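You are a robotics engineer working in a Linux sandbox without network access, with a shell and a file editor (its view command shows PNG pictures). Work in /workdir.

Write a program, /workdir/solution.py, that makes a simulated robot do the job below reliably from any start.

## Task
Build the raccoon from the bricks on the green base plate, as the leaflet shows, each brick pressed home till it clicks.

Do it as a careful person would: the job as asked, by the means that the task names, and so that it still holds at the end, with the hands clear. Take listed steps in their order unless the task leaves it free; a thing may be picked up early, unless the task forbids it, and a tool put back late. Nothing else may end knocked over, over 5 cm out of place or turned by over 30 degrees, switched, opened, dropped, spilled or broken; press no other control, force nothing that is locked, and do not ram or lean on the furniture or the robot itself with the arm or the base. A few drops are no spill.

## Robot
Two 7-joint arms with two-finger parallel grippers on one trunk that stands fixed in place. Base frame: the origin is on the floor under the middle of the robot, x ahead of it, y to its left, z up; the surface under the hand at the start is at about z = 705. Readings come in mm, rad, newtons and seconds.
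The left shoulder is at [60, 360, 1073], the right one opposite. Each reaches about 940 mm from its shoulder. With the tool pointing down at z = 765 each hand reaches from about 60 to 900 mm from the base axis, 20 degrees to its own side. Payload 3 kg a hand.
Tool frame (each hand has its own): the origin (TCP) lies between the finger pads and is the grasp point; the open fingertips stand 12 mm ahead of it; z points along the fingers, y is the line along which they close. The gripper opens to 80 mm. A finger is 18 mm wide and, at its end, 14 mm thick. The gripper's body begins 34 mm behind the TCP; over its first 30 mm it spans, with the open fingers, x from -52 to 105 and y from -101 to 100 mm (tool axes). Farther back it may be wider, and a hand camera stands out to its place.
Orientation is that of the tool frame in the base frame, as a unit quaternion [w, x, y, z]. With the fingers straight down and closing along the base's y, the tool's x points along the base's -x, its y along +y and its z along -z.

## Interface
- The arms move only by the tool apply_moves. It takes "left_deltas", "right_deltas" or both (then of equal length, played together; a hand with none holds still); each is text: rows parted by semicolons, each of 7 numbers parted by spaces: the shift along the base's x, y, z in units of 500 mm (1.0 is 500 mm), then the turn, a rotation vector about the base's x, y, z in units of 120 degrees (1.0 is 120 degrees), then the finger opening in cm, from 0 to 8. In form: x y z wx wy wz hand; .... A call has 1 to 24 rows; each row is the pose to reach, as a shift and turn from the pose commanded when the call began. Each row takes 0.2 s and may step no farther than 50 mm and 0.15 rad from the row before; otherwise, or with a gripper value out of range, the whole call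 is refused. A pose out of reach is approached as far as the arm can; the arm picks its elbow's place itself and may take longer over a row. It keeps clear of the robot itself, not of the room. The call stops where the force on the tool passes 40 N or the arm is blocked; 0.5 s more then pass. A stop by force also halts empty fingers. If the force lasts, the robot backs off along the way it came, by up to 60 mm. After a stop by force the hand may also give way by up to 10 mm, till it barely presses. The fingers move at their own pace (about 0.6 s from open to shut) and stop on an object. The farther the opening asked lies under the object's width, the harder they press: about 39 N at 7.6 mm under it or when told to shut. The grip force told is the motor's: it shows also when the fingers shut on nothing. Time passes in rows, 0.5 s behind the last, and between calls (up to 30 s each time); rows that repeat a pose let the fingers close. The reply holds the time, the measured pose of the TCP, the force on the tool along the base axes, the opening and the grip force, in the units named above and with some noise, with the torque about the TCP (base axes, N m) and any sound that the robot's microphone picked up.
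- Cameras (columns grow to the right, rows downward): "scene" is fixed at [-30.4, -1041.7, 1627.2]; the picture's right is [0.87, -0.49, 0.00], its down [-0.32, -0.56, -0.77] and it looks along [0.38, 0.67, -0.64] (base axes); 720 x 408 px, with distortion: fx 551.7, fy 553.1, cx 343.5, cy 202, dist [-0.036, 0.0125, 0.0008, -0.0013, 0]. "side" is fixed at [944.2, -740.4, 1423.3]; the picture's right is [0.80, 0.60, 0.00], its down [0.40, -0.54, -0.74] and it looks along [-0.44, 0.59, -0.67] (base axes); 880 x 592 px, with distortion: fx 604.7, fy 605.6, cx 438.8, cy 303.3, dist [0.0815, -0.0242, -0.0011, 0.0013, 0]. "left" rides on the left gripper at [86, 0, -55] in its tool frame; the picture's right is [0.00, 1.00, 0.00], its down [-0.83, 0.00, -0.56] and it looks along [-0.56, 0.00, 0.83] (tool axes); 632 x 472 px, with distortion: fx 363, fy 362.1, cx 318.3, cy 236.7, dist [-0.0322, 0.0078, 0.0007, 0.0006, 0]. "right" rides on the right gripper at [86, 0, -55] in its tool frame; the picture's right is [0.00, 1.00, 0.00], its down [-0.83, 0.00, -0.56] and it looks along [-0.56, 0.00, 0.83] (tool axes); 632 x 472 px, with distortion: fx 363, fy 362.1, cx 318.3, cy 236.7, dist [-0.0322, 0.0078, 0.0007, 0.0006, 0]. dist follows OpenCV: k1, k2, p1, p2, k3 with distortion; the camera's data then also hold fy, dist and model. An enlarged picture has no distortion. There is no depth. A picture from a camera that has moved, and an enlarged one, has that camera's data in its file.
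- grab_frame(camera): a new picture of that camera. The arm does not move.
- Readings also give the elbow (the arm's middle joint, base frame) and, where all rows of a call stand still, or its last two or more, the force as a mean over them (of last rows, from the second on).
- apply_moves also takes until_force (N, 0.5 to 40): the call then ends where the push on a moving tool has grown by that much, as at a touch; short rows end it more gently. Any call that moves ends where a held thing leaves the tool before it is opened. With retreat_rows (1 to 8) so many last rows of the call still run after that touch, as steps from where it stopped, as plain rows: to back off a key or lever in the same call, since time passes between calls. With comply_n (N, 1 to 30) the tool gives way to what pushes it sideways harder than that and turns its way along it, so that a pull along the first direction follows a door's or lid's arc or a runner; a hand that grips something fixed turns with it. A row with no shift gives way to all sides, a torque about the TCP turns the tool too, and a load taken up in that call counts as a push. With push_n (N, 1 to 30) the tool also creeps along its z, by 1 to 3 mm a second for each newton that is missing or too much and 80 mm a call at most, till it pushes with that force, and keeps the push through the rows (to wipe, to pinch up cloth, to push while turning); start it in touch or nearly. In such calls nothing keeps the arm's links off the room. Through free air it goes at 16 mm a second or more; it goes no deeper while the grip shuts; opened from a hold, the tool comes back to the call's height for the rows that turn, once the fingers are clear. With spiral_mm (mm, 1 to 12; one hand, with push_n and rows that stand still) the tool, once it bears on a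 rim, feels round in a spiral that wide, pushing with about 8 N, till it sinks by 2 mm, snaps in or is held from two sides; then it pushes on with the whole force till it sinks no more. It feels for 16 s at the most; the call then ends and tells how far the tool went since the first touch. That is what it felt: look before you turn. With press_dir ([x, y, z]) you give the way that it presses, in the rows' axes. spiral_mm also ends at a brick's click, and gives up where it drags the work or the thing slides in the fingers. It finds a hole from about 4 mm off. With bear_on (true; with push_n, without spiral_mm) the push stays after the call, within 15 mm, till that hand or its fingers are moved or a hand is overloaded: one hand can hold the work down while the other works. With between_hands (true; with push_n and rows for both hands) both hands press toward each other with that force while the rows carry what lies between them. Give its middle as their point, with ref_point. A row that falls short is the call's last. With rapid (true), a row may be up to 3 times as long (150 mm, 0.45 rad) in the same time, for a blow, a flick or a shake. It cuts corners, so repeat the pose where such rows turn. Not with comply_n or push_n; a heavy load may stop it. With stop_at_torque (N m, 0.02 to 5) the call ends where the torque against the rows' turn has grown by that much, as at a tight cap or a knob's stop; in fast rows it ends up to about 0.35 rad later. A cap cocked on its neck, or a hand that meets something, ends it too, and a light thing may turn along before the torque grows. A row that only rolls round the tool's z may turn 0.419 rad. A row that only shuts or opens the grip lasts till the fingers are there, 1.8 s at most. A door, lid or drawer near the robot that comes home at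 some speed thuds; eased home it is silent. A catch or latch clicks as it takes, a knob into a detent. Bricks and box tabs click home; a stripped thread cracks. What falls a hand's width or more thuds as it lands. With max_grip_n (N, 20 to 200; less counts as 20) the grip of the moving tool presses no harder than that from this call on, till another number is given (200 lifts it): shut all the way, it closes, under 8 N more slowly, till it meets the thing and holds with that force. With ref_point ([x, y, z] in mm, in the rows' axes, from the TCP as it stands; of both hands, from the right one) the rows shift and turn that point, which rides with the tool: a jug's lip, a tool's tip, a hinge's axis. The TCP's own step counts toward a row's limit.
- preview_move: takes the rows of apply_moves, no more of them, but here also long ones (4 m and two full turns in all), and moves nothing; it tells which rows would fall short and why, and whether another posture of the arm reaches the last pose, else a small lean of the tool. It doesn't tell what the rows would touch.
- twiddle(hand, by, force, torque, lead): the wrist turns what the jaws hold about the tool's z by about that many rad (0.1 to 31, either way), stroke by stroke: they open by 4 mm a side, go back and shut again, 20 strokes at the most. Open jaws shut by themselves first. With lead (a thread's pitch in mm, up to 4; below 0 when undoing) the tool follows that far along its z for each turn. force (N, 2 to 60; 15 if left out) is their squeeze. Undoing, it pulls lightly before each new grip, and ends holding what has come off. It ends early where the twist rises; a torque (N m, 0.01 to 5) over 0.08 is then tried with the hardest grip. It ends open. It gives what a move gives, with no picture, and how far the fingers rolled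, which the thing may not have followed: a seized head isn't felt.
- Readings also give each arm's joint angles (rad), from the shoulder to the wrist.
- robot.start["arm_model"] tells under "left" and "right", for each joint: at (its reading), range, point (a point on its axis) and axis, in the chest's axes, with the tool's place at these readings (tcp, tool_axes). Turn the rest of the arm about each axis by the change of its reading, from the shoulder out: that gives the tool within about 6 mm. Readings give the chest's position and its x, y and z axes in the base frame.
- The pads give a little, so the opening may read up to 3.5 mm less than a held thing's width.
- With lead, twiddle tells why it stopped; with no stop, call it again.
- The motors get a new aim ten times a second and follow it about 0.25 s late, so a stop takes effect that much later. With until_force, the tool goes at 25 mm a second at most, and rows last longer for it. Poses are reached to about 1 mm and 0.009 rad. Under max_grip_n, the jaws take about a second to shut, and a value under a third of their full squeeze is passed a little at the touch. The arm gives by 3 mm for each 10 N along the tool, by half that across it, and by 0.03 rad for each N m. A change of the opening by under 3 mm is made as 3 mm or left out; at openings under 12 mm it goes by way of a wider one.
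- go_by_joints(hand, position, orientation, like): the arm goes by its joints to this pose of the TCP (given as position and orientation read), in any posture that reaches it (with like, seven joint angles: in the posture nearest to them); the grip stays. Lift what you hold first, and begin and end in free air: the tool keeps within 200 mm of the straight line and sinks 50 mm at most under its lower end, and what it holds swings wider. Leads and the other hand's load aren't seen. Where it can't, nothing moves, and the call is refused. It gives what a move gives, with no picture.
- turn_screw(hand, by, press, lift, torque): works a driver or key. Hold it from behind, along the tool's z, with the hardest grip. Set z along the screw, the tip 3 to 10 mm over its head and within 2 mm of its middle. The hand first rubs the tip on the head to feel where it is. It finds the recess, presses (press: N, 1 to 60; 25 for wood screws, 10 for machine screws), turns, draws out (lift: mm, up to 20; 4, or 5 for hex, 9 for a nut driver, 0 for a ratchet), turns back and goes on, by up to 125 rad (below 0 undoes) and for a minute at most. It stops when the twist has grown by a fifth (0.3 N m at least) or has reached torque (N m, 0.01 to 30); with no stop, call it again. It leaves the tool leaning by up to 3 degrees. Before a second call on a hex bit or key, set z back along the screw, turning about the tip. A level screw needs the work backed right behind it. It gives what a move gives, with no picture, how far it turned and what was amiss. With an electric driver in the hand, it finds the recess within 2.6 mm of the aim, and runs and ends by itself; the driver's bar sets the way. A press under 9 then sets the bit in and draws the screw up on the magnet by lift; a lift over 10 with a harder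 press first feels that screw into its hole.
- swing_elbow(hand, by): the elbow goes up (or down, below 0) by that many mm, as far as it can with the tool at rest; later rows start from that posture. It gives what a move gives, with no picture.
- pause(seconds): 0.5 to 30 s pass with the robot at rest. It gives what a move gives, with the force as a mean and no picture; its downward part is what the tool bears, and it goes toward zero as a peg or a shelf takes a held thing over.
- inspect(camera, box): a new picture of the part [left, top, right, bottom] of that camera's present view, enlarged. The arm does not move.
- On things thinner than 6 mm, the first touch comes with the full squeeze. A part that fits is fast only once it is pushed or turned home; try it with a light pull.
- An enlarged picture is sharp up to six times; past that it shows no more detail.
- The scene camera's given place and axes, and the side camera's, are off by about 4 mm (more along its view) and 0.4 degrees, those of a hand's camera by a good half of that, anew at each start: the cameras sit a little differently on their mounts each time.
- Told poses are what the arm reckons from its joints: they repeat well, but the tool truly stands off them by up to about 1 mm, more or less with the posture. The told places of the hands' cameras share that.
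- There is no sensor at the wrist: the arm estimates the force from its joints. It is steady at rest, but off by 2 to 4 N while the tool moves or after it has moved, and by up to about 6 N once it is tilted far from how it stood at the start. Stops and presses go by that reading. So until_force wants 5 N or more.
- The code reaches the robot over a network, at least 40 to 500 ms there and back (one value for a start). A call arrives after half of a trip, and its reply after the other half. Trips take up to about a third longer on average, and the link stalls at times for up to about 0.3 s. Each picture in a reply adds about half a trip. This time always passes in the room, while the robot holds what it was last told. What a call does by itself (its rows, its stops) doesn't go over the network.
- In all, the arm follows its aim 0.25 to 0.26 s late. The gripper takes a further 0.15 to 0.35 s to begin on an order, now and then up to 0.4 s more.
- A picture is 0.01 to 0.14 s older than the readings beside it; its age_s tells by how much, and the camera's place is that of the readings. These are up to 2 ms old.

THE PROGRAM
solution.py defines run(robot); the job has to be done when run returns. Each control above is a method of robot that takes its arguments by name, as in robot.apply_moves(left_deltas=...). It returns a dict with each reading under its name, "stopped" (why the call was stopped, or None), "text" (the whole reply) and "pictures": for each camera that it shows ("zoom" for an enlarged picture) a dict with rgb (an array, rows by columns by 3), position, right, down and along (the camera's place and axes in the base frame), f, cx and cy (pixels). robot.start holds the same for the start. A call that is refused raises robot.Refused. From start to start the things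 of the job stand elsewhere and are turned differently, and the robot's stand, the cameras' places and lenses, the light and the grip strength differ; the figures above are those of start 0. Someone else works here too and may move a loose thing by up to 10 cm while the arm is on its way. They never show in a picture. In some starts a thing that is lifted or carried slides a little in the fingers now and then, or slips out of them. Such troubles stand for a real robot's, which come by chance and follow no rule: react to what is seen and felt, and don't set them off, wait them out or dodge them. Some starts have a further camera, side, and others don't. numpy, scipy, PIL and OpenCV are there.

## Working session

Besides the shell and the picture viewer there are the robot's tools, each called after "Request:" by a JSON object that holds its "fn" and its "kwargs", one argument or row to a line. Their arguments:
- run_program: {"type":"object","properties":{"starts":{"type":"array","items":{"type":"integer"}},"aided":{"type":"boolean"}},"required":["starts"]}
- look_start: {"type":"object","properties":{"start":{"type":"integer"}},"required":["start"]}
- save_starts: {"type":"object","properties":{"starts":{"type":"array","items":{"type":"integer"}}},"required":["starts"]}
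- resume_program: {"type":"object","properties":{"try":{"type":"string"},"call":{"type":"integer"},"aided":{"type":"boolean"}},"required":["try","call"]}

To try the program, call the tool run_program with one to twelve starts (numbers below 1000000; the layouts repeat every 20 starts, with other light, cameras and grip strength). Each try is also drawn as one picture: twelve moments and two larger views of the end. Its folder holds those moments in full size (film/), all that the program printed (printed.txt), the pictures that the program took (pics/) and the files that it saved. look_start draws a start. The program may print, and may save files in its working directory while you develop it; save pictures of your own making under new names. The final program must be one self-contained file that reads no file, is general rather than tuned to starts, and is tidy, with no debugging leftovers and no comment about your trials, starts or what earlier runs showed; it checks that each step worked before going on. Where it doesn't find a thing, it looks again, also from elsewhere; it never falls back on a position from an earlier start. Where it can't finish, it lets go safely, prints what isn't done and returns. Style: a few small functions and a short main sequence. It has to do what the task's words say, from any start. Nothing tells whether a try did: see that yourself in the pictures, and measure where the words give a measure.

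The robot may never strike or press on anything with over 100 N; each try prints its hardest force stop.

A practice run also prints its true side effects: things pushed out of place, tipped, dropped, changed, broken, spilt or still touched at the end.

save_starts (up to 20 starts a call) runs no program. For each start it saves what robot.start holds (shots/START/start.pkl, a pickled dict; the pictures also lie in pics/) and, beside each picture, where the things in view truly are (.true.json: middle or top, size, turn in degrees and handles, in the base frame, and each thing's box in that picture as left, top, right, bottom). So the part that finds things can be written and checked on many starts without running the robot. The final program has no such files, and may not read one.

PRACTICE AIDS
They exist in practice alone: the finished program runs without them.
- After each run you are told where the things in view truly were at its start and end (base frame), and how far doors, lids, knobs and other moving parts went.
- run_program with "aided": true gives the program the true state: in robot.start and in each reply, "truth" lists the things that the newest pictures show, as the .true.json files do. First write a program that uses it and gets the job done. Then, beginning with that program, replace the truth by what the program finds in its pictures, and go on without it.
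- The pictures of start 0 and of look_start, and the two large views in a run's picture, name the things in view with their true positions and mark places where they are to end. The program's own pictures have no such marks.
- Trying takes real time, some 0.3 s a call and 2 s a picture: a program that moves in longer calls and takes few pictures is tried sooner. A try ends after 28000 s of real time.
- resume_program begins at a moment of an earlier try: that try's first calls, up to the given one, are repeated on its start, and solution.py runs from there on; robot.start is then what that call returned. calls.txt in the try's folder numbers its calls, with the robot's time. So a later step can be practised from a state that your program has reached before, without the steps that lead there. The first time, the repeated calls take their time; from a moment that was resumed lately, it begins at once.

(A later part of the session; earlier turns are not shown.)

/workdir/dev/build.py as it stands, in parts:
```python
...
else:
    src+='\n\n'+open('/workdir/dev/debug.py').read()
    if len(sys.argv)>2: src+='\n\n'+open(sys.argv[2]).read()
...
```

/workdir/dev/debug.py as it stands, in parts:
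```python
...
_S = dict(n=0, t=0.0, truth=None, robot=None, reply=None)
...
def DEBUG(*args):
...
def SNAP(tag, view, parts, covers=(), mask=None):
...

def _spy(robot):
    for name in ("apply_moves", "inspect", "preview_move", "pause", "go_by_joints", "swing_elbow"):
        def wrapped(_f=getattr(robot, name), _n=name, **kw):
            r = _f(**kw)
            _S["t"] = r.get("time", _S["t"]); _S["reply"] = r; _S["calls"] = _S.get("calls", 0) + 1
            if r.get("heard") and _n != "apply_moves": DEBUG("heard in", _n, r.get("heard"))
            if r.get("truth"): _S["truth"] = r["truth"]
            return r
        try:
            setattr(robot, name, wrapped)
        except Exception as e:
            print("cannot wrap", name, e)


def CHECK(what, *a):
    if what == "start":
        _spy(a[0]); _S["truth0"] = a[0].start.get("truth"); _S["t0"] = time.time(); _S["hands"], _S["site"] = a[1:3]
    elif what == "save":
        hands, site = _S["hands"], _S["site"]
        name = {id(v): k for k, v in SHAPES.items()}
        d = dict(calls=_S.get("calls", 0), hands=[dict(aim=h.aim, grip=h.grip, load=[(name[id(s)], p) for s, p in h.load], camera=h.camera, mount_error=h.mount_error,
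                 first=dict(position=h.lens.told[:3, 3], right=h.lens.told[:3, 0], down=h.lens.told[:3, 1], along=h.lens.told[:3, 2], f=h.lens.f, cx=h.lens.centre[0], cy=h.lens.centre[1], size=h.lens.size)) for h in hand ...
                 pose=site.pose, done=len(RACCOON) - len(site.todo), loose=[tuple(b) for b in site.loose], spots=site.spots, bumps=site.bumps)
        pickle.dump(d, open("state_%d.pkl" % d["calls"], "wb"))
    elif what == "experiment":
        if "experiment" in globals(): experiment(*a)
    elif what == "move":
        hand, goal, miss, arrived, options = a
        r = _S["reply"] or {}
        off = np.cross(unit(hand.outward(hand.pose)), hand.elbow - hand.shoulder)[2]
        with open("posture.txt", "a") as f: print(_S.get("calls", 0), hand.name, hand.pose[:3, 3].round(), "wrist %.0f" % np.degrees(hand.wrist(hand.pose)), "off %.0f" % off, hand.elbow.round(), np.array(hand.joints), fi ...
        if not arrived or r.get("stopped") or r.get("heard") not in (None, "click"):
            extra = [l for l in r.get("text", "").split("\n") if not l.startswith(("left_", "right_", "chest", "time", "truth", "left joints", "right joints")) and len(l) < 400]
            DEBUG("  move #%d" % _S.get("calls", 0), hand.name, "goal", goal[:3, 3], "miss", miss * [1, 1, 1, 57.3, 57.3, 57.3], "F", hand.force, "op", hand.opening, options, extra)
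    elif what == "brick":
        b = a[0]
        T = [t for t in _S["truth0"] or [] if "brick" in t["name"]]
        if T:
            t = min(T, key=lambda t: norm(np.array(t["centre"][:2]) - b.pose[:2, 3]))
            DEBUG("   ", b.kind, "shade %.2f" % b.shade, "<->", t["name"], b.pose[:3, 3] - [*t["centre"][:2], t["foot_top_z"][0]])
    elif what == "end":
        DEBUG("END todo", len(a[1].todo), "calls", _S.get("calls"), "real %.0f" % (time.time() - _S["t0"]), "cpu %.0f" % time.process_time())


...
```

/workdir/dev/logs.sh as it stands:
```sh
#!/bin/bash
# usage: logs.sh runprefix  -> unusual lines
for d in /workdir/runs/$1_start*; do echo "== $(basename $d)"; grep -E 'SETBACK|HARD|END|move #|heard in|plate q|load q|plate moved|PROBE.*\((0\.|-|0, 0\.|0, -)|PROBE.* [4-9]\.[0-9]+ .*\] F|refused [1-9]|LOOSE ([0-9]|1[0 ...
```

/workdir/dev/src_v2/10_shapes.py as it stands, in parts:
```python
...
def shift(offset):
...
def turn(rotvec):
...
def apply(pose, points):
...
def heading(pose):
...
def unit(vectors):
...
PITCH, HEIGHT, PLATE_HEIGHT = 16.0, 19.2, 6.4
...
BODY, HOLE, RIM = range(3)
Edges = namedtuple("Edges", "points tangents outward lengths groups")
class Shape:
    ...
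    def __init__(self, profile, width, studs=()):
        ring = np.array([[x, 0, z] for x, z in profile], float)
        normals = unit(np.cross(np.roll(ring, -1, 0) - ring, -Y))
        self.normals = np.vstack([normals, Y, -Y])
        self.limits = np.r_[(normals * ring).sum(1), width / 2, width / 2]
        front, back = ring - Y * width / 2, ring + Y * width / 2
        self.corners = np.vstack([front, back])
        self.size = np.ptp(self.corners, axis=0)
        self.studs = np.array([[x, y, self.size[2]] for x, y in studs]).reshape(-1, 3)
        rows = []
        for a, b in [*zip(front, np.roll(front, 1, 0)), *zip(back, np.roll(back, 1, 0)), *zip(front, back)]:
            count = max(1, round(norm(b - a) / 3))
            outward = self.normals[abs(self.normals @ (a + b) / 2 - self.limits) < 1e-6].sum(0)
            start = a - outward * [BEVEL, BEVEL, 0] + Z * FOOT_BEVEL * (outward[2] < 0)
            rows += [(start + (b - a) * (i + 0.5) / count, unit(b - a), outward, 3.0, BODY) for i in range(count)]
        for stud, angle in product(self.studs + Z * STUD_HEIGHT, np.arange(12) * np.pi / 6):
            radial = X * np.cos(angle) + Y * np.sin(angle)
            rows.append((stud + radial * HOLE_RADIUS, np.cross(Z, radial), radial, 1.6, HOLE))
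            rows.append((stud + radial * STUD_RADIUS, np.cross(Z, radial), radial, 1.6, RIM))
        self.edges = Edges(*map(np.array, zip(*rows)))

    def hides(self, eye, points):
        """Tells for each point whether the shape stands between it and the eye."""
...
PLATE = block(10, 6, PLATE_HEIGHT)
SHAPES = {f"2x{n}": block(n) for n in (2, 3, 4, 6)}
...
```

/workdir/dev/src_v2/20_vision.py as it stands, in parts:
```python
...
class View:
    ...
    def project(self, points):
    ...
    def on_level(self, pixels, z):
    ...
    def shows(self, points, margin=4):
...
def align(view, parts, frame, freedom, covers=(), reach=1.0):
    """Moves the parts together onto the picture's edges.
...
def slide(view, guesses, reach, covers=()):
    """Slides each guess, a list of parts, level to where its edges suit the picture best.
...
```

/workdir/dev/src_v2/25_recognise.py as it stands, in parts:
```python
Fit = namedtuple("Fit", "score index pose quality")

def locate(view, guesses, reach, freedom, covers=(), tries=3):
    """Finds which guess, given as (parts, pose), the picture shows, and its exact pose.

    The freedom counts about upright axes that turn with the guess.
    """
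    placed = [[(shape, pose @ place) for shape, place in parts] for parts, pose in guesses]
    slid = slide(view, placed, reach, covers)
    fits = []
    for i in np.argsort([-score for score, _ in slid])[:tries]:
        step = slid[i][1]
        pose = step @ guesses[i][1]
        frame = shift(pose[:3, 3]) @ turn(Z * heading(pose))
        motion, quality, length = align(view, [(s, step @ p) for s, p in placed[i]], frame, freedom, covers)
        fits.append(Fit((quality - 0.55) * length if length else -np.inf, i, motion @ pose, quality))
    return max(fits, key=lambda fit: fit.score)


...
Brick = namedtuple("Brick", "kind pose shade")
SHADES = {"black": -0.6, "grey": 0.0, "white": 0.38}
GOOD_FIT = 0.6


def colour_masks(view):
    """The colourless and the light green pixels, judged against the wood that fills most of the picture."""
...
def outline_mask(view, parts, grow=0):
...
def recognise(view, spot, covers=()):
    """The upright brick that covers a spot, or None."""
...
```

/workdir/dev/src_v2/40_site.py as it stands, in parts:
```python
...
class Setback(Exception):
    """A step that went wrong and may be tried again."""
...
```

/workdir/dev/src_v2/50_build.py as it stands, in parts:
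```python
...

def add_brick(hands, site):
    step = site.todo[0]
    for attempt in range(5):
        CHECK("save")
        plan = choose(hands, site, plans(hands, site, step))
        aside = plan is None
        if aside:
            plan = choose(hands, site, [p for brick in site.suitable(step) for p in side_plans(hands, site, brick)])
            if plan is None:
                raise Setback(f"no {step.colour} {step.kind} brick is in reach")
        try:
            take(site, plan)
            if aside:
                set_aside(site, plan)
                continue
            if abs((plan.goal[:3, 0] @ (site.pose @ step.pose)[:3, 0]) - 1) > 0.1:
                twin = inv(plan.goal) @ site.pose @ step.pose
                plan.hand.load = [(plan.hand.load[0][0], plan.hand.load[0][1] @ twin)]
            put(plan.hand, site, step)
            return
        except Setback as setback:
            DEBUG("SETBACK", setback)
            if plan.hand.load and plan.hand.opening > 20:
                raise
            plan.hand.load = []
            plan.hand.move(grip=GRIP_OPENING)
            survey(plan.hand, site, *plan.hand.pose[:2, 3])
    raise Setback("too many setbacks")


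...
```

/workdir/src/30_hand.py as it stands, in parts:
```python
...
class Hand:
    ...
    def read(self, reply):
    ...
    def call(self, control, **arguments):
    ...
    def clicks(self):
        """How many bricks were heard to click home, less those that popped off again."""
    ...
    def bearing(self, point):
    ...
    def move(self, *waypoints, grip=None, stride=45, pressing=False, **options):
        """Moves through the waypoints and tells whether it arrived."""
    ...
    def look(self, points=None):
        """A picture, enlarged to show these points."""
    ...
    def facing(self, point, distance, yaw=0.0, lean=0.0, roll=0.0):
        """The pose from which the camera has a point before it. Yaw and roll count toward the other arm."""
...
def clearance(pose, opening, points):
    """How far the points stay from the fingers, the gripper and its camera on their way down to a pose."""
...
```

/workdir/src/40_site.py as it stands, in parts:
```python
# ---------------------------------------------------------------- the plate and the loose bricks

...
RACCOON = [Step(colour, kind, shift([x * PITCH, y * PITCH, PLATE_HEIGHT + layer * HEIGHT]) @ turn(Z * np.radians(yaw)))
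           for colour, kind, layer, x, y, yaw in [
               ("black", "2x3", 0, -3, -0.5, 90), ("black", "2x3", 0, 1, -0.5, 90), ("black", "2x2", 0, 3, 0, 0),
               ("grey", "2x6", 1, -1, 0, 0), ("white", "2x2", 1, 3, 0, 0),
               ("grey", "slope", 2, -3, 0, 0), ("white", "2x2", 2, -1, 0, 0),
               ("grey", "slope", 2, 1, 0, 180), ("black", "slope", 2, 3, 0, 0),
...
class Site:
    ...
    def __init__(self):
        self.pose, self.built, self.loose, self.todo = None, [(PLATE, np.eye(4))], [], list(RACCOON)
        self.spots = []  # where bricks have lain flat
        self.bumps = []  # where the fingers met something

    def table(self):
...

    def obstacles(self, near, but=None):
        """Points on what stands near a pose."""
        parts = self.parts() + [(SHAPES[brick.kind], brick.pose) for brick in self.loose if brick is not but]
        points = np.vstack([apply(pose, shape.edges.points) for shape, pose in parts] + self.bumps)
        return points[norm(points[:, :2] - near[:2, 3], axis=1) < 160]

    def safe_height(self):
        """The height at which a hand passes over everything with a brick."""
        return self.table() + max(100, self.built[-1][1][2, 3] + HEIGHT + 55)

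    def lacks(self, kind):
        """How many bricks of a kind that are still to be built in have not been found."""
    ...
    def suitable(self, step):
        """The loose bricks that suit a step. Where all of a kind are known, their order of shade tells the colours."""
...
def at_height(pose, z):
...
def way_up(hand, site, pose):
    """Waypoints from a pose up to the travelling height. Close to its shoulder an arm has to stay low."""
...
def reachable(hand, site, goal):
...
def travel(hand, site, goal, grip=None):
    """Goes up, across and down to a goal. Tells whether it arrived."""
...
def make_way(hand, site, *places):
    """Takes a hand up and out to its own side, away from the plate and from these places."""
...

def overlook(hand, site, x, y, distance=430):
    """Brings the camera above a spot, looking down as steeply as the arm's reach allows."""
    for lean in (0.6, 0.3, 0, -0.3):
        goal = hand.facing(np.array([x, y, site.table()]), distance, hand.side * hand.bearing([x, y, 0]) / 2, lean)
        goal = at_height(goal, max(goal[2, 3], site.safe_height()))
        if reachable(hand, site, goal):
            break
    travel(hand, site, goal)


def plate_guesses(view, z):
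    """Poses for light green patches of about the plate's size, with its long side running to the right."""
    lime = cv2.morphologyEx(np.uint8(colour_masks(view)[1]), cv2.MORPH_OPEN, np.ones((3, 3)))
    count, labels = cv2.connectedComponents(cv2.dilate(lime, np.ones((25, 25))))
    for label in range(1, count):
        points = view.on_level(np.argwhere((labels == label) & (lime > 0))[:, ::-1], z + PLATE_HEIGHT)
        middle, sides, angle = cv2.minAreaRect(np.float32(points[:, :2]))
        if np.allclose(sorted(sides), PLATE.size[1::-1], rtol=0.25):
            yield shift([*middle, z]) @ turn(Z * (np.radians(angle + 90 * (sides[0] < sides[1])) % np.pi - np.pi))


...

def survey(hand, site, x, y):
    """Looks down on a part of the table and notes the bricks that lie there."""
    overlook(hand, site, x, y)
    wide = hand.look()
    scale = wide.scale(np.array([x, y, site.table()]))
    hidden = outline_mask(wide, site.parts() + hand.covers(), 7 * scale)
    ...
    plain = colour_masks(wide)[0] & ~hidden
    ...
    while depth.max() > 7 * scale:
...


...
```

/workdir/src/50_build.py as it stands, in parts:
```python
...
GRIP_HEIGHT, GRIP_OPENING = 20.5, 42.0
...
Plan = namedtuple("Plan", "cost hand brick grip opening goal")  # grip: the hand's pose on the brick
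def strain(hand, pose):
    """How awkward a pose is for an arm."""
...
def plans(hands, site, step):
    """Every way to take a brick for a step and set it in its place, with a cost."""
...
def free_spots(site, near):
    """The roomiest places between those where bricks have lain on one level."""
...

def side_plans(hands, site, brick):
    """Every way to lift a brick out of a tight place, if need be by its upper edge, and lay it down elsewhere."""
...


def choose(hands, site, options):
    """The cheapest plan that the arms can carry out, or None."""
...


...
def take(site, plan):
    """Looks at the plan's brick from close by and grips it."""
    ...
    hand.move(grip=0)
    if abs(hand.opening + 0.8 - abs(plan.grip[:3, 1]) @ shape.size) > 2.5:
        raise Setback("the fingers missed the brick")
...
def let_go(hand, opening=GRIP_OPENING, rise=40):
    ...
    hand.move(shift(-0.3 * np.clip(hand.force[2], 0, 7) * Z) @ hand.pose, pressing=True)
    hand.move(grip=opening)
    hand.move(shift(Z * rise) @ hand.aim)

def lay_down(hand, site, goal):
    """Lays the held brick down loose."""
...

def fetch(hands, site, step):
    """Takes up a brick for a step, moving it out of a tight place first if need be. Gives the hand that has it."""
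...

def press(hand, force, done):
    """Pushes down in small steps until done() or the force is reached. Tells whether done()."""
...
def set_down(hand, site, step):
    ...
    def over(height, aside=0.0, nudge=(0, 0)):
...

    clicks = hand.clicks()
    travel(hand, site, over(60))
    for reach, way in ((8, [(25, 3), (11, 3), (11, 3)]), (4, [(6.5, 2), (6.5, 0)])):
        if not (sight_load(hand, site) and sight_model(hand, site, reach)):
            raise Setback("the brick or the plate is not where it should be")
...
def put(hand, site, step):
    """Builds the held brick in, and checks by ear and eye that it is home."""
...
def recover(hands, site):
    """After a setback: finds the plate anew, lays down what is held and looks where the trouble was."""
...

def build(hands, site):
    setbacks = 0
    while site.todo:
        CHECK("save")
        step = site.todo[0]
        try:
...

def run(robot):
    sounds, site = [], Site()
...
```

```bash
cd /workdir; dev/logs.sh 020 200 | awk '/== 020_start1$/{p=1;n=0} /== 020_start[^1]|== 020_start1[0-9]/{p=0} {if(p){n++; if(n<14)print} else print}' | cut -c1-200 | head -70; grep -n "SETBACK" -B28 runs/020_start1/log.txt | head -34 | cut -c1-200
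```

```text
== 020_start1
[ 22.5 #18] NOTE elbow left [ 479.  -142.3  804.7] [ 335.9  257.  1213. ] [ 0.18  0.92  0.68  1.69 -0.01  0.83 -0.28]
[ 23.9 #19] NOTE  now left [ 478.2 -143.   805. ] [ 293.8  204.  1238.8] [ 0.5   0.79  0.31  1.67  0.41  0.88 -0.52]
[ 50.4 #34] NOTE elbow right [ 452.6 -230.5  803.8] [ 236.9 -516.9 1298.9] [-1.03  0.65  1.05  2.56 -0.15  0.49 -0.33]
[ 52.0 #35] NOTE  now right [ 452.9 -230.6  804.3] [ 236.1 -409.3 1343.9] [-0.58  0.38  0.72  2.54  0.53  0.56 -0.81]
[101.2 #77] NOTE elbow right [442.6 117.8 804.9] [ 321.  -266.  1244.8] [ 0.13  0.83  0.81  1.91 -0.84  0.79 -0.15]
[102.6 #78] NOTE  now right [442.3 118.2 805.5] [ 263.1 -210.9 1280. ] [ 0.51  0.64  0.39  1.95 -0.4   0.62 -0.41]
[116.1 #94]   move #94 right goal [ 381.1 -182.2  730.2] miss [-0.22  0.2   2.    0.16  0.    0.16] F [-1.3 -1.2  1.3] op 41.9 {} []
[117.1 #95]   move #95 right goal [ 380.9 -182.4  802.2] miss [-0.48 -0.32 -2.2   0.   -0.   -0.16] F [-0.6  0.5 -0.2] op 41.9 {} []
[132.3 #108]   move #108 right goal [ 445.39 -184.64  792.29] miss [ 0.12  0.79  0.71 -0.17 -0.13  0.21] F [0.4 0.6 0.2] op 0.0 {} ['stopped in row 9 (right hand): the held thing left the tool; the co
[132.3 #108] SETBACK the brick slipped out of the fingers
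[223.7 #212] SETBACK no black 2x3 brick can be taken
[314.4 #317] SETBACK no black 2x3 brick can be taken
== 020_start10
[ 25.6 #17] NOTE elbow left [417.1  24.9 805. ] [ 307.1  380.2 1286. ] [-0.34  0.68  0.91  2.33 -0.02  0.57 -0.36]
[ 27.2 #18] NOTE  now left [417.3  24.6 805.2] [ 266.9  305.  1319.1] [ 0.05  0.49  0.56  2.3   0.47  0.64 -0.71]
[ 56.1 #33] NOTE elbow right [413.9 -55.1 804.4] [ 309.1 -430.1 1272.2] [-0.55  0.76  1.01  2.4  -0.24  0.56 -0.22]
[ 58.0 #34] NOTE  now right [413.8 -54.8 804.4] [ 252.9 -306.1 1331. ] [ 0.08  0.43  0.49  2.37  0.58  0.64 -0.8 ]
[129.6 #95]   move #95 left goal [323.9  -6.5 728.9] miss [ 0.58 -0.12  2.1  -0.09  0.07 -0.  ] F [-1.4  0.4  1.5] op 41.6 {} []
[130.7 #96]   move #96 left goal [323.6  -7.  801. ] miss [-0.61  0.53 -2.4   0.09 -0.07  0.  ] F [0.7 1.  0.2] op 41.6 {} []
[164.8 #125]   move #125 right goal [385.4 -23.  730.5] miss [ 1.17  0.28  2.    0.09 -0.07 -0.16] F [ 0.7 -1.2 -0.7] op 41.6 {} []
[165.9 #126]   move #126 right goal [385.5 -21.8 802.5] miss [-1.74 -0.8  -1.6   0.   -0.    0.16] F [-1.4 -1.9 -1.1] op 41.6 {} []
[195.8 #150]   move #150 right goal [417.7 -28.9 730.6] miss [-0.15  0.15  2.    0.24 -0.07 -0.11] F [ 0.8 -1.3  0.6] op 41.6 {} []
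[196.9 #151]   move #151 right goal [417.8 -29.1 802.6] miss [ 0.49  0.07 -2.8  -0.11 -0.02  0.  ] F [-0.1 -2.2 -1.6] op 41.6 {} []
[228.3 #180]   move #180 right goal [358.2  -8.3 749.6] miss [0.66 0.21 2.   0.11 0.02 0.11] F [-0.6 -1.   1.4] op 41.6 {} []
[229.4 #181]   move #181 right goal [357.5  -8.3 821.6] miss [-1.26 -0.32 -1.7  -0.    0.   -0.  ] F [ 0.4 -2.5 -1. ] op 41.6 {} []
[265.6 #208]   move #208 left goal [416.1 -28.3 748.7] miss [ 0.26 -0.12  2.1  -0.02  0.11 -0.  ] F [-1.  -0.2  1.2] op 41.6 {} []
[266.7 #209]   move #209 left goal [416.3 -28.5 820.8] miss [-0.6   0.53 -2.1   0.02 -0.11  0.  ] F [ 0.5 -0.3  1.4] op 41.6 {} []
[302.0 #238]   move #238 right goal [331.3   0.7 773.3] miss [0.1  0.03 2.1  0.06 0.36 0.  ] F [-0.4 -0.9 -2.3] op 41.6 {} []
[303.1 #239]   move #239 right goal [331.2   0.7 845.4] miss [-0.09 -0.34 -2.    0.   -0.    0.  ] F [ 0.  -2.1 -1.7] op 41.6 {} []
[315.5 #252]   HARD fingertips True F [-0.9 -4.7 22.2] z -0.7
[357.8 #286] NOTE elbow right [ 420.1 -444.2  996.2] [  39.8 -211.  1363.1] [-1.03 -0.62  0.81  2.71  0.54  0.97 -0.65]
[359.3 #287] NOTE  now right [ 420.  -444.4  996. ] [  16.  -287.2 1388. ] [-0.63 -0.48  0.41  2.73  0.25  0.88 -0.42]
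[384.7 #307]   move #307 right goal [383.4 -16.6 769. ] miss [-0.47  0.15  2.   -0.15  0.21  0.11] F [ 0.9 -1.6  1.8] op 41.6 {} []
[385.8 #308]   move #308 right goal [383.  -16.3 841. ] miss [ 0.57 -0.43 -2.1   0.11  0.02  0.  ] F [ 0.  -2.2 -1.3] op 41.6 {} []
[419.4 #336]   move #336 left goal [419.  -29.3 767.7] miss [ 0.2  -0.26  2.1   0.19  0.26 -0.  ] F [0.5 0.  1.5] op 41.6 {} []
[484.3 #395]   move #395 left goal [356.6  -9.4 806.4] miss [ 0.33  0.    2.    0.02 -0.11 -0.  ] F [ 1.2 -0.6  2.4] op 41.6 {} []
[516.1 #424]   move #424 left goal [356.9 -10.2 825.2] miss [ 0.23 -0.03  2.   -0.02  0.11 -0.  ] F [ 0.1 -0.3  1.5] op 41.6 {} []
[517.2 #425]   move #425 left goal [357.1 -10.3 897.2] miss [ 0.12 -0.06 -2.    0.02 -0.11  0.  ] F [0.4 0.9 1.7] op 41.6 {} []
[555.2 #451]   move #451 right goal [339.8  -4.6 845.3] miss [-0.02  0.09  2.    0.11  0.02 -0.  ] F [ 0.9 -0.5  1.3] op 41.6 {} []
[556.3 #452]   move #452 right goal [339.8  -4.7 917.3] miss [-0.36  0.09 -2.1  -0.11 -0.02  0.  ] F [ 2.3 -2.6 -0.8] op 41.6 {} []
[578.5 #466]   load q 0.91 moved [ 1.    0.74  0.32 -0.18 -1.54  0.04]
[592.0 #479]   move #479 right goal [376.9 -16.7 845.6] miss [ 0.03 -0.11  2.    0.11  0.02  0.  ] F [ 0.2 -1.9  1. ] op 41.6 {} []
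[601.1 #484] END todo 0 calls 484 real 863 cpu 22
== 020_start11
[ 23.6 #16] NOTE elbow left [462.7 -59.8 803.1] [ 339.   329.9 1240.1] [-0.11  0.85  0.82  1.99 -0.1   0.71 -0.26]
[ 25.3 #17] NOTE  now left [462.7 -60.2 803.1] [ 267.2  222.  1285. ] [ 0.54  0.61  0.16  1.96  0.62  0.82 -0.72]
[ 51.7 #32] NOTE elbow right [ 451.1 -144.9  803.9] [ 280.1 -485.1 1279.9] [-0.8   0.73  1.03  2.46 -0.24  0.54 -0.24]
[ 53.4 #33] NOTE  now right [ 451.3 -144.5  804.1] [ 256.  -366.1 1334. ] [-0.28  0.42  0.62  2.44  0.52  0.59 -0.78]
[114.5 #93]   move #93 left goal [368.1 -92.2 729.4] miss [ 0.33  0.33  2.1  -0.02  0.16 -0.07] F [ 0.9 -0.6  1.1] op 42.0 {} []
[115.5 #94]   move #94 left goal [368.3 -92.6 801.5] miss [-0.3  -0.43 -2.09  0.02 -0.16  0.07] F [0.9 0.3 0.6] op 42.0 {} []
[148.4 #127]   move #127 right goal [ 430.2 -110.2  730.4] miss [ 0.92  0.14  2.19  0.   -0.    0.16] F [-1.2 -0.3  2.9] op 42.0 {} []
[149.4 #128]   move #128 right goal [ 430.3 -109.3  802.6] miss [-0.97  0.38 -2.69 -0.    0.   -0.16] F [-0.1  2.1  1.3] op 42.0 {} []
[162.0 #140]   load q 0.86 moved [ 0.36 -1.13 -3.18 -0.03  0.34 -0.03]
[172.4 #154]   move #154 right goal [ 463.1 -110.5  733.2] miss [-0.07 -0.55  2.1  -0.02  0.11  0.  ] F [-0.8 -0.1  2.6] op 42.0 {} []
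[199.3 #183]   move #183 right goal [403.  -92.3 749.6] miss [-0.84 -0.35  1.9   0.   -0.   -0.  ] F [-1.5  1.   4.2] op 42.0 {} []
[230.5 #210]   move #210 left goal [ 465.7 -110.2  748.8] miss [ 0.36 -0.21  2.1   0.   -0.   -0.  ] F [1.6 0.3 0.9] op 42.0 {} []
[231.5 #211]   move #211 left goal [ 466.  -110.5  820.9] miss [-0.33  0.84 -2.   -0.    0.    0.11] F [ 0.8 -0.4 -0.9] op 42.0 {} []
[258.6 #236]   move #236 right goal [376.2 -85.2 768.3] miss [ 0.17  0.16  2.   -0.02  0.11 -0.  ] F [-0.1  1.2  3.6] op 42.0 {} []
[265.6 #243] NOTE elbow left [419.9 343.7 994.3] [   3.   498.9 1362.9] [ 0.79 -0.63 -0.76  2.74 -0.53  0.96  0.45]
[267.0 #244] NOTE  now left [419.6 343.9 994.7] [  -8.9  409.1 1388. ] [ 0.33 -0.5  -0.3   2.76 -0.19  0.87  0.19]
[290.2 #264]   move #264 left goal [405.3 -93.6 768.4] miss [-0.14 -0.25  2.1   0.11  0.02 -0.  ] F [ 0.3 -0.8  0. ] op 42.0 {} []
[291.1 #265]   move #265 left goal [405.1 -93.8 840.5] miss [-0.16  0.57 -2.   -0.    0.   -0.  ] F [ 1.4 -0.7 -0.4] op 42.0 {} []
[320.9 #293]   move #293 right goal [ 433.7 -101.6  769.3] miss [-0.11 -0.05  2.1   0.1   0.13  0.  ] F [-0.9  1.8  4.5] op 42.0 {} []
[346.2 #318]   move #318 right goal [ 470.8 -111.6  768.5] miss [-0.25 -0.6   2.1   0.11  0.02  0.  ] F [-0.2 -0.2  3.1] op 42.0 {} []
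[347.4 #319]   move #319 right goal [ 471.2 -111.1  840.6] miss [ 0.67  0.61 -2.1   0.    0.   -0.11] F [-1.7  1.2  0.4] op 42.0 {} []
[356.0 #326] NOTE elbow left [420.2 331.2 994.3] [   2.9  473.9 1374. ] [ 0.7  -0.58 -0.65  2.75 -0.43  0.92  0.41]
[357.2 #327] NOTE  now left [420.1 331.1 994.2] [  -5.9  409.2 1388.9] [ 0.35 -0.49 -0.28  2.76 -0.18  0.86  0.21]
[413.2 #383]   move #383 left goal [407.8 -94.3 806.2] miss [ 0.43  0.02  2.    0.   -0.   -0.  ] F [ 1.  -0.5  1.7] op 42.0 {} []
[414.2 #384]   move #384 left goal [408.2 -94.4 878.2] miss [-0.27  0.13 -2.5  -0.   -0.   -0.  ] F [ 0.5 -0.8 -1.2] op 42.0 {} []
10-[ 70.0 #50] recognise 2x2 q 0.95 [513.15  51.22 710.04] spot [512.74  51.01 709.32]
11-[ 70.0 #51] recognise 2x6 q 0.86 [373.36 201.75 709.89] spot [372.86 231.95 709.32]
12-[ 70.0 #52] recognise 2x3 q 0.89 [441.17 117.42 709.47] spot [440.28 124.17 709.32]
13-[ 70.0 #53] recognise slope q 0.89 [369.22  92.08 710.06] spot [367.57  91.11 709.32]
14-[ 82.0 #60] recognise 2x6 q 0.95 [ 523.93 -507.43  711.18] spot [ 523.04 -495.93  709.32]
15-[ 82.0 #61] recognise slope q 0.82 [ 336.72 -445.32  710.8 ] spot [ 334.5  -443.6   709.32]
16-[ 82.0 #62] recognise 2x2 q 0.94 [ 463.92 -459.27  710.81] spot [ 463.23 -457.96  709.32]
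17-[ 82.0 #63] recognise 2x3 q 0.85 [ 406.71 -463.23  710.06] spot [ 405.56 -459.04  709.32]
18-[ 82.0 #64] recognise slope q 0.88 [ 355.58 -583.2   712.1 ] spot [ 353.98 -584.55  709.32]
19-[ 82.0 #65] recognise slope q 0.91 [ 527.92 -608.26  711.4 ] spot [ 526.8  -609.29  709.32]
20-[ 82.0 #66] recognise slope q 0.82 [ 351.45 -693.22  705.6 ] spot [ 348.52 -689.57  709.32]
21-[ 82.0 #66] LOOSE 14 2x4:0.46 2x4:0.05 2x2:0.42 2x2:0.39 2x6:-0.88 2x3:-0.81 slope:-0.91 2x6:0.02 slope:-0.11 2x2:-0.95 2x3:-1.00 slope:-0.69 slope:-0.78 slope:-0.00
22-[ 89.3 #70] plan 2x3 right cost 0.2 [ 0.   0.  20.5] 42.0 wrist [-6.14 14.43] r 611 refused 0
23-[ 95.2 #73]   hover q 0.93 [ 0.56 -1.13  2.11 -0.05  0.05 -0.1 ] z 711.6
24-[101.2 #77] NOTE elbow right [442.6 117.8 804.9] [ 321.  -266.  1244.8] [ 0.13  0.83  0.81  1.91 -0.84  0.79 -0.15]
25-[102.6 #78] NOTE  now right [442.3 118.2 805.5] [ 263.1 -210.9 1280. ] [ 0.51  0.64  0.39  1.95 -0.4   0.62 -0.41]
26-[110.9 #87]     touch F [-4.6 -0.5 14.8] None
27-[110.9 #89]   PROBE black 2x3 (0, 0) [ 0.23 -0.07  2.95 -0.32  0.09 -0.04] F [-4.6 -0.5 14.8] held [ -0.37  -0.93 -20.36]
28-[112.1 #90]     press F [-2.4 -0.2 17.9] None op 30.9
29-[112.9 #91]     press F [-2.2 -1.8 16. ] None op 30.9
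30-[113.7 #92]     press F [-0.7 -2.5 13.6] click op 31.0
31-[113.7 #92]   SEATED black 2x3 True F [-0.7 -2.5 13.6] held [ -0.37  -0.93 -20.36] flip 1.0
32-[116.1 #94]   move #94 right goal [ 381.1 -182.2  730.2] miss [-0.22  0.2   2.    0.16  0.    0.16] F [-1.3 -1.2  1.3] op 41.9 {} []
33-[117.1 #95]   move #95 right goal [ 380.9 -182.4  802.2] miss [-0.48 -0.32 -2.2   0.   -0.   -0.16] F [-0.6  0.5 -0.2] op 41.9 {} []
34-[117.1 #96]   VERIFY q 0.90 [ 0.17 -0.04 -0.01 -0.06 -0.24 -0.03] clicks 1
35-[120.5 #100] plan 2x3 right cost 6.0 [ 0.   0.  20.5] 37 wrist [60.33 18.89] r 362 refused 0
36-[124.4 #103]   hover q 0.93 [-0.11  0.12  1.37  0.01  0.05  0.02] z 711.4
37-[132.3 #108]   move #108 right goal [ 445.39 -184.64  792.29] miss [ 0.12  0.79  0.71 -0.17 -0.13  0.21] F [0.4 0.6 0.2] op 0.0 {} ['stopped in row 9 (right hand): the held thing left the tool; the
38:[132.3 #108] SETBACK the brick slipped out of the fingers
--
66-[185.6 #165] recognise slope q 0.74 [ 336.76 -445.62  711.28] spot [ 334.82 -444.44  709.4 ]
67-[185.6 #166] recognise 2x2 q 0.91 [ 463.86 -459.33  710.03] spot [ 463.78 -458.96  709.4 ]
68-[185.6 #167] recognise slope q 0.84 [ 354.97 -583.28  711.34] spot [ 353.47 -583.62  709.4 ]
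69-[185.6 #168] recognise slope q 0.89 [ 351.15 -693.38  705.58] spot [ 353.62 -690.14  709.4 ]
```

```bash
cd /workdir
python3 - <<'E'
p='/workdir/src/10_shapes.py'; s=open(p).read()
s=s.replace('''        self.edges = Edges(*map(np.array, zip(*rows)))
''','''        self.edges = Edges(*map(np.array, zip(*rows)))
        self.hull = np.vstack([self.corners, self.edges.points[self.edges.groups == RIM]])
''')
open(p,'w').write(s)

p='/workdir/src/25_recognise.py'; s=open(p).read()
a=s.index('def locate('); b=s.index('# ------')
s=s[:a]+'''def best_fits(view, guesses, reach, freedom, covers=(), tries=3):
    """Fits the most promising guesses, given as (parts, pose), to the picture. Gives the fits, the best one first.

    The freedom counts about upright axes that turn with the guess.
    """
    placed = [[(shape, pose @ place) for shape, place in parts] for parts, pose in guesses]
    slid = slide(view, placed, reach, covers)
    fits = []
    for i in np.argsort([-score for score, _ in slid])[:tries]:
        step = slid[i][1]
        pose = step @ guesses[i][1]
        frame = shift(pose[:3, 3]) @ turn(Z * heading(pose))
        motion, quality, length = align(view, [(s, step @ p) for s, p in placed[i]], frame, freedom, covers)
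        fits.append(Fit((quality - 0.55) * length if length else -np.inf, i, motion @ pose, quality))
    return sorted(fits, key=lambda fit: -fit.score)


def locate(*arguments, **options):
    return best_fits(*arguments, **options)[0]


'''+s[b:]
s+='''

def tumbled_fits(view, shape, middles, covers):
    """The likeliest poses of a brick that lies anyhow, with one of its axes level, about one of these middles."""
    rolls, yaws = (np.linspace(0, 2 * np.pi, count, endpoint=False) for count in (24, 24 + 6 * round(shape.size[0] / PITCH)))
    attitudes = [turn(Z * yaw) @ turn(X * roll) @ turn(np.pi / 2 * axis) @ shift(-Z * HEIGHT / 2)
                 for axis, roll, yaw in product((0 * X, Y, Z), rolls, yaws)]
    fits = [fit for middle in middles for fit in best_fits(
        view, [([(shape, np.eye(4))], shift(middle) @ attitude) for attitude in attitudes], 14, TUMBLING, covers, 40)]
    distinct = []
    for fit in sorted(fits, key=lambda fit: -fit.score):
        if all(fit.pose[:3, 2] @ other.pose[:3, 2] < 0.98 for other in distinct):
            distinct.append(fit)
    return distinct[:8]


def confirm(first, second, shape, pose, covers):
    """Seeks a brick in a second picture along the first one's line of sight. Gives the fit to both."""
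    parts, ray = [(shape, np.eye(4))], unit(pose[:3, 3] - first.eye)
    fit = locate(second, [(parts, shift(ray * depth) @ pose) for depth in range(-40, 41, 5)], 5, TUMBLING, covers)
    back = locate(first, [(parts, fit.pose)], 2, [1, 1, 1, 0.03, 0.03, 0.03], covers)
    return Fit(fit.score + back.score, 0, back.pose, (fit.quality + back.quality) / 2)
'''
s=s.replace('''GOOD_FIT = 0.6
''','''GOOD_FIT = 0.6
TUMBLING = [8, 8, 8, 0.2, 0.2, 0.2]
''')
open(p,'w').write(s)

p='/workdir/src/40_site.py'; s=open(p).read()
s=s.replace('''        self.spots = []  # where''','''        self.strays = []  # colourless patches that are no upright bricks, as (picture, point)
        self.spots = []  # where''')
s=s.replace('''    def obstacles(self, near, but=None):
        """Points on what stands near a pose."""
        parts = self.parts() + [(SHAPES[brick.kind], brick.pose) for brick in self.loose if brick is not but]
        points = np.vstack([apply(pose, shape.edges.points) for shape, pose in parts] + self.bumps)
''','''    def everything(self, but=None):
        return self.parts() + [(SHAPES[brick.kind], brick.pose) for brick in self.loose if brick is not but]

    def obstacles(self, near, but=None):
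        """Points on what stands near a pose."""
        points = np.vstack([apply(pose, shape.edges.points) for shape, pose in self.everything(but)] + self.bumps)
''')
a=s.index('def overlook('); b=s.index('def plate_guesses')
s=s[:a]+'''def overlook(hand, site, x, y, distance=430, yaw=None):
    """Brings the camera above a spot, as steeply as the arm's reach allows, or at a slant from a given side."""
    for lean in (0.6, 0.3, 0, -0.3) if yaw is None else (0,):
        side = hand.side * hand.bearing([x, y, 0]) / 2 if yaw is None else yaw
        goal = hand.facing(np.array([x, y, site.table()]), distance, side, lean)
        goal = at_height(goal, max(goal[2, 3], site.safe_height()))
        if reachable(hand, site, goal):
            return travel(hand, site, goal)


'''+s[b:]
a=s.index('def survey(')
s=s[:a]+'''def patches(view, parts, margin):
    """The colourless patches of a brick's size or a few, apart from these parts: their labels and how deep they are."""
    scale = view.scale(parts[0][1][:3, 3])
    plain = np.uint8(colour_masks(view)[0] & ~outline_mask(view, parts, margin))
    _, labels, stats, _ = cv2.connectedComponentsWithStats(plain)
    whole = (stats[:, :2] > 0).all(1) & (stats[:, :2] + stats[:, 2:4] < view.size).all(1) & (stats[:, 4] < 12000)
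    return labels, cv2.distanceTransform(np.uint8(plain & whole[labels]), cv2.DIST_L2, 3)


def zoom_on(hand, view, mask, point):
    """An enlarged picture that shows a point and the marked part of a view."""
    patch = view.on_level(np.argwhere(mask)[:, ::-1], point[2])
    radius = min(norm(patch - point, axis=1).max() + 22, 90)
    return hand.look(point + radius * np.array([X, Y, -X, -Y]))


def survey(hand, site, x, y):
    """Looks down on a part of the table and notes the upright bricks there, and what may be tumbled ones."""
    overlook(hand, site, x, y)
    wide, level = hand.look(), site.table() + 18
    scale = wide.scale(np.array([x, y, level]))
    hidden = outline_mask(wide, site.parts() + hand.covers(), 7 * scale)
    site.loose = [brick for brick in site.loose if not wide.shows(brick.pose[:3, 3], 40)
                  or hidden[tuple(np.int32(wide.project(brick.pose[:3, 3]))[::-1])]]
    labels, depth = patches(wide, site.parts() + hand.covers(), 7 * scale)
    SNAP("wide", wide, [], [], depth > 0)
    while depth.max() > 7 * scale:
        row, column = np.unravel_index(depth.argmax(), depth.shape)
        spot = wide.on_level([column, row], level)
        brick = recognise(zoom_on(hand, wide, labels == labels[row, column], spot), spot - 14 * Z, hand.covers())
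        cv2.circle(depth, (int(column), int(row)), int(20 * scale), 0, -1)
        if brick and -4 < brick.pose[2, 3] - site.table() < 11 and site.off_plate(brick):
            depth[outline_mask(wide, [(SHAPES[brick.kind], brick.pose)], 7 * scale)] = 0
            site.loose = [other for other in site.loose if norm((other.pose - brick.pose)[:3, 3]) > 25] + [brick]
            CHECK("brick", brick)
    site.strays = []
    if 0 < sum(max(0, site.lacks(kind)) for kind in SHAPES) <= 3:
        labels, depth = patches(wide, site.everything()[1:] + hand.covers(), 4.5 * scale)
        for label in np.unique(labels[depth > 4 * scale]):
            point = wide.on_level(np.argwhere(labels == label).mean(0)[::-1], level)
            if norm(point[:2] - [x, y]) < 260:
                site.strays.append((zoom_on(hand, wide, labels == label, point), point))
        site.strays.sort(key=lambda stray: norm(stray[1][:2] - [x, y]))


def examine(hand, site, view, point):
    """Finds from two sides how a stray brick lies. Gives None if it is none of those that are lacking."""
    top = site.parts()[-1][1][:3, 3] + Z * (HEIGHT + 14)
    above = view.on_level(view.project(point), top[2])
    middles = [point + 4 * Z] + [above] * int(norm(above - top) < 80)
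    covers = site.everything()[1:]
    fits = [(kind, fit) for kind, shape in SHAPES.items() if site.lacks(kind) > 0
            for fit in tumbled_fits(view, shape, middles, covers) if fit.quality > 0.5]
    DEBUG("NOTE stray", point, [(kind, "%.0f %.2f" % (fit.score, fit.quality), fit.pose[2, :3]) for kind, fit in fits[:3]])
    CHECK("stray", view, point, site)
    for yaw in (0.4, -1.2, 1.9) if fits else ():
        middle = max(fits, key=lambda pair: pair[1].score)[1].pose[:3, 3]
        if overlook(hand, site, *middle[:2], 1.2 * (site.safe_height() - site.table() + 60), yaw):
            second = hand.look(middle + 75 * np.vstack([np.eye(3), -np.eye(3)]))
            kind, fit = max([(kind, confirm(view, second, SHAPES[kind], fit.pose, covers)) for kind, fit in fits],
                            key=lambda pair: pair[1].score)
            DEBUG("NOTE  second", kind, "%.0f %.2f" % (fit.score, fit.quality), "up", fit.pose[2, :3], fit.pose[:3, 3])
            CHECK("second", second, kind, fit, covers)
            if fit.quality > GOOD_FIT:
                return Brick(kind, fit.pose, None)


def search(hands, site, kinds):
    """Surveys the table part by part while bricks of these kinds are lacking. Gives a stray one if it finds that."""
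    for x, y in ((40, 320), (40, -340), (0, 0), (-60, 320), (-60, -340), (140, 320), (140, -340), (40, -480), (0, 130)):
        while site.strays and any(site.lacks(kind) > 0 for kind in kinds):
            view, point = site.strays.pop(0)
            brick = examine(hand_for(hands, site, point[1]), site, view, point)
            if brick:
                return brick
        if any(site.lacks(kind) > 0 for kind in kinds):
            survey(hand_for(hands, site, site.pose[1, 3] + y), site, *site.pose[:2, 3] + [x, y])
'''
s=s.replace('''def overlook(''','''def hand_for(hands, site, y):
    """The hand that works on a side of the plate, after the other one has made way."""
    hand, other = hands if y > site.pose[1, 3] else hands[::-1]
    make_way(other, site)
    return hand


def overlook(''')
s=s.replace('''    def safe_height(self):''','''    def off_plate(self, brick):
        return (abs(apply(inv(self.pose), brick.pose[:3, 3])) > PLATE.size / 2 + 15)[:2].any()

    def safe_height(self):''')
s=s.replace('''    scale = view.scale(parts[0][1][:3, 3])
    plain = np.uint8''','''    plain = np.uint8''')
open(p,'w').write(s)

p='/workdir/src/50_build.py'; s=open(p).read()
a=s.index('def side_plans('); b=s.index('def choose(')
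s=s[:a]+'''def loose_grips(brick):
    """Ways to take a brick from above however it lies, as (cost, the hand's pose, the width)."""
    shape = SHAPES[brick.kind]
    for axis, sign in product(range(brick.kind == "slope", 3), (1, -1)):
        across = sign * brick.pose[:3, axis]
        frame = shift(apply(brick.pose, Z * HEIGHT / 2 + X * 6 * (brick.kind == "slope")))
        frame[:3, :3] = np.column_stack([unit(np.cross(across, Z)), across, unit(Z - across[2] * across)])
        points = apply(inv(frame) @ brick.pose, shape.hull)
        low, high = points.min(0), points.max(0)
        for along, depth in product(np.linspace(-1, 1, 5), (8, 3, -0.5, -4)):
            if abs(across[2]) < 0.4 and high[1] - low[1] < 66 and high[2] - depth > low[2] + 17:
                place = [along * (min(high[0], -low[0]) - 8), (low[1] + high[1]) / 2, high[2] - depth]
                yield abs(along) + (8 - depth) / 3 + 3 * (axis == 2) + 8 * abs(across[2]), frame @ shift(place), high[1] - low[1]


def resting(brick, spot, yaw):
    """The pose of a brick that is moved to a spot and turned."""
    pose = turn(Z * yaw) @ shift(-brick.pose[:3, 3]) @ brick.pose
    points = apply(pose, SHAPES[brick.kind].hull)
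    return shift(spot - [*points[:, :2].mean(0), points[:, 2].min()]) @ pose


def side_plans(hands, site, brick):
    """Every way to lift a brick out of a bad place, if need be by its upper edge, and lay it down elsewhere."""
    points = site.obstacles(brick.pose, brick)
    spots = [(spot, site.obstacles(shift(spot), brick)) for spot in free_spots(site, brick.pose)]
    for (cost, pose, width), spare in product(loose_grips(brick), (10, 5)):
        room, grip = clearance(pose, width + spare, points), inv(brick.pose) @ pose
        cost += max(0, 2 - room) * 4 + (10 - spare) / 3
        for (spot, around), quarter in product(spots if room > -3 else (), range(4)):
            goal = resting(brick, spot, quarter * np.pi / 2 - heading(pose))
            tight = max(0, 6 - min(clearance(goal @ grip, width + spare, around),
                                   clearance(goal @ shift(Z * GRIP_HEIGHT), GRIP_OPENING, around)))
            for hand in hands:
                yield Plan(cost + tight + strain(hand, pose) + strain(hand, goal @ grip), hand, brick, grip, width + spare, goal)


'''+s[b:]
s=s.replace('''    if abs(hand.opening + 0.8 - abs(plan.grip[:3, 1]) @ shape.size) > 2.5:''','''    if abs(hand.opening + 0.8 - np.ptp(shape.hull @ plan.grip[:3, 1])) > (2.5 if plan.brick.shade is not None else 6):''')
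s=s.replace('''    hand.move(grip=opening)
    hand.move(shift(Z * rise) @ hand.aim)''','''    hand.move(grip=opening, pressing=True)
    hand.move(shift(Z * rise) @ hand.aim, pressing=True)''')
a=s.index('def fetch('); b=s.index('def press(')
s=s[:a]+'''def move_aside(hands, site, bricks):
    """Moves one of these bricks to a roomy place."""
    plan = choose(hands, site, [plan for brick in bricks for plan in side_plans(hands, site, brick)])
    if plan is None:
        raise Setback("the brick cannot be reached")
    take(site, plan)
    lay_down(plan.hand, site, plan.goal)
    survey(plan.hand, site, *plan.goal[:2, 3])


def topple_plan(hands, site, brick):
    """The hand and the path by which its fingertips roll a lying brick over, if there is room for that."""
    points, up = apply(brick.pose, SHAPES[brick.kind].hull), brick.pose[:3, 2]
    floor, top = points[:, 2].min(), points[:, 2].max()
    others = site.obstacles(brick.pose)
    for way in [-up] if abs(up[2]) < 0.5 else [brick.pose[:3, 1], -brick.pose[:3, 1]] if up[2] < 0 else []:
        way = unit(way * [1, 1, 0])
        frame = shift([*apply(brick.pose, Z * HEIGHT / 2)[:2], floor]) @ turn(Z * np.arctan2(way[1], way[0]))
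        local, around = apply(inv(frame), points), apply(inv(frame), others)
        pivot = local[local[:, 2] < 2, 0].max() * X
        contact = np.array([local[:, 0].min(), 0, top - floor - 8]) - pivot
        arc = np.array([apply(turn(Y * angle), contact) + pivot for angle in np.linspace(0, min(1.3, 45 / norm(contact)), 9)])
        arc[:, 2] = np.maximum.accumulate(arc[:, 2])
        tips = [arc[0] + [-4, 0, 30], arc[0] + [-4, 0, -2], *arc, arc[-1] + 30 * Z]
        swept = (abs(around[:, 1]) < local[:, 1].max() + 5) & (around[:, 0] > arc[0, 0] - 28) & (around[:, 0] < pivot[0] + top - floor + 8)
        for hand, flip in sorted(product(hands, (0, np.pi)), key=lambda pair: strain(pair[0], frame @ turn(Z * pair[1]))):
            path = [frame @ shift(tip + [-9, 0, 12]) @ turn(Z * flip) for tip in tips]
            if floor < site.table() + 10 and not swept.any() and min(clearance(pose, 0, others) for pose in path) > 3 and reachable(hand, site, path[1]):
                return hand, path


def set_right(hands, site, brick):
    """Takes a stray brick one step nearer to standing upright in a free place."""
    plan = topple_plan(hands, site, brick)
    if plan is None:
        return move_aside(hands, site, [brick])
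    hand, path = plan
    DEBUG("NOTE topple", brick.kind, hand.name, brick.pose[2, :3], path[1][:3, 3], path[-2][:3, 3])
    make_way(hands[hand is hands[0]], site, path[0])
    if travel(hand, site, path[0], grip=0) and hand.move(path[1], stride=4, until_force=9):
        hand.move(*path[1:], stride=4)
    survey(hand, site, *brick.pose[:2, 3])


'''+s[b:]
a=s.index('def build('); b=s.index('def run(')
s=s[:a]+'''def add_brick(hands, site):
    """Builds the next brick in, clearing what stands in the way of that and recovering from setbacks."""
    step = site.todo[0]
    for attempt in range(14):
        CHECK("save")
        try:
            stray = search(hands, site, [step.kind])
            if stray:
                set_right(hands, site, stray)
                continue
            if not site.suitable(step):
                break
            plan = choose(hands, site, plans(hands, site, step))
            if plan is None:
                move_aside(hands, site, site.suitable(step))
                continue
            take(site, plan)
            plan.hand.load = [(shape, place @ inv(plan.goal) @ site.pose @ step.pose) for shape, place in plan.hand.load]
            return put(plan.hand, site, step)
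        except Setback as setback:
            DEBUG("SETBACK", setback)
            recover(hands, site)
    raise Setback(f"the {step.colour} {step.kind} brick could not be built in")


'''+s[b:]
s=s.replace('''        build(hands, site)
''','''        while site.todo:
            add_brick(hands, site)
''')
s=s.replace('''    clicks = hand.clicks()
    travel(hand, site, over(60))
''','''    clicks = hand.clicks()
    CHECK("carry", hand, site, over(60))
    travel(hand, site, over(60))
''')
open(p,'w').write(s)

p='/workdir/dev/debug.py'; s=open(p).read()
s=s.replace('''    elif what == "experiment":''','''    elif what == "carry":
        if "provoke" in globals(): provoke(*a)
    elif what == "stray":
        v, point, site = a
        _S["stray"] = dict(first=_pack(v), point=point, pose=site.pose, done=len(site.built) - 1, loose=[tuple(b) for b in site.loose], lacks=[k for k in SHAPES if site.lacks(k) > 0], seconds=[], n=_S.get("calls"))
        _S["first"] = v
        pickle.dump(_S["stray"], open("stray_%d.pkl" % _S["stray"]["n"], "wb"))
        SNAP("stray", v, [])
    elif what == "second":
        v, kind, fit, covers = a
        _S["stray"]["seconds"].append(_pack(v)); _S["stray"]["truth"] = _S["truth"]
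        pickle.dump(_S["stray"], open("stray_%d.pkl" % _S["stray"]["n"], "wb"))
        SNAP("first", _S["first"], [(SHAPES[kind], fit.pose)], covers); SNAP("second", v, [(SHAPES[kind], fit.pose)], covers)
    elif what == "experiment":''')
s=s.replace('''def _spy(robot):''','''def _pack(v):
    return dict(rgb=v.rgb.astype("uint8"), position=v.pose[:3, 3], right=v.pose[:3, 0], down=v.pose[:3, 1], along=v.pose[:3, 2], f=v.f, cx=v.centre[0] + .5, cy=v.centre[1] + .5)


def _spy(robot):''')
s=s.replace('spots=site.spots, bumps=site.bumps)','spots=site.spots, bumps=site.bumps, strays=[])')
open(p,'w').write(s)
E
cat > dev/drops.py <<'E'
def provoke(hand, site, goal):
    rng = _S.setdefault("rng", np.random.default_rng(int(site.pose[0, 3] * 1000)))
    todo = _S.setdefault("drops", set(rng.choice(14, 4, replace=False).tolist()))
    k = len(site.built) - 1
    if k not in todo: return
    todo.discard(k)
    hand.move(*way_up(hand, site, hand.aim))
    poses = hand.path([*way_up(hand, site, goal)[::-1], goal], 45, 0.14)[-22:] if 0 else hand.path([way_up(hand, site, goal)[-1], goal], 45, 0.14)[:22]
    i = int(rng.integers(0, len(poses)))
    rows = hand.rows(poses)[hand.name + "_deltas"].split(";")
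    rows = [r if j < i else r.rsplit(" ", 1)[0] + " 4.0" for j, r in enumerate(rows)] 
    hand.read(hand.call("apply_moves", **{hand.name + "_deltas": ";".join(rows + rows[-1:] * 2)}))
    hand.aim = hand.pose
    DEBUG("NOTE PROVOKED", k, RACCOON[k].kind, "row", i, "of", len(poses), poses[i][:3, 3])
    where = poses[min(i + 2, len(poses) - 1)]
    load, hand.load = hand.load, []
    hand.move(where, grip=0)
    hand.load = load
E
python3 dev/build.py dev dev/drops.py
```

```text
dev 1261 lines; longest 246
```

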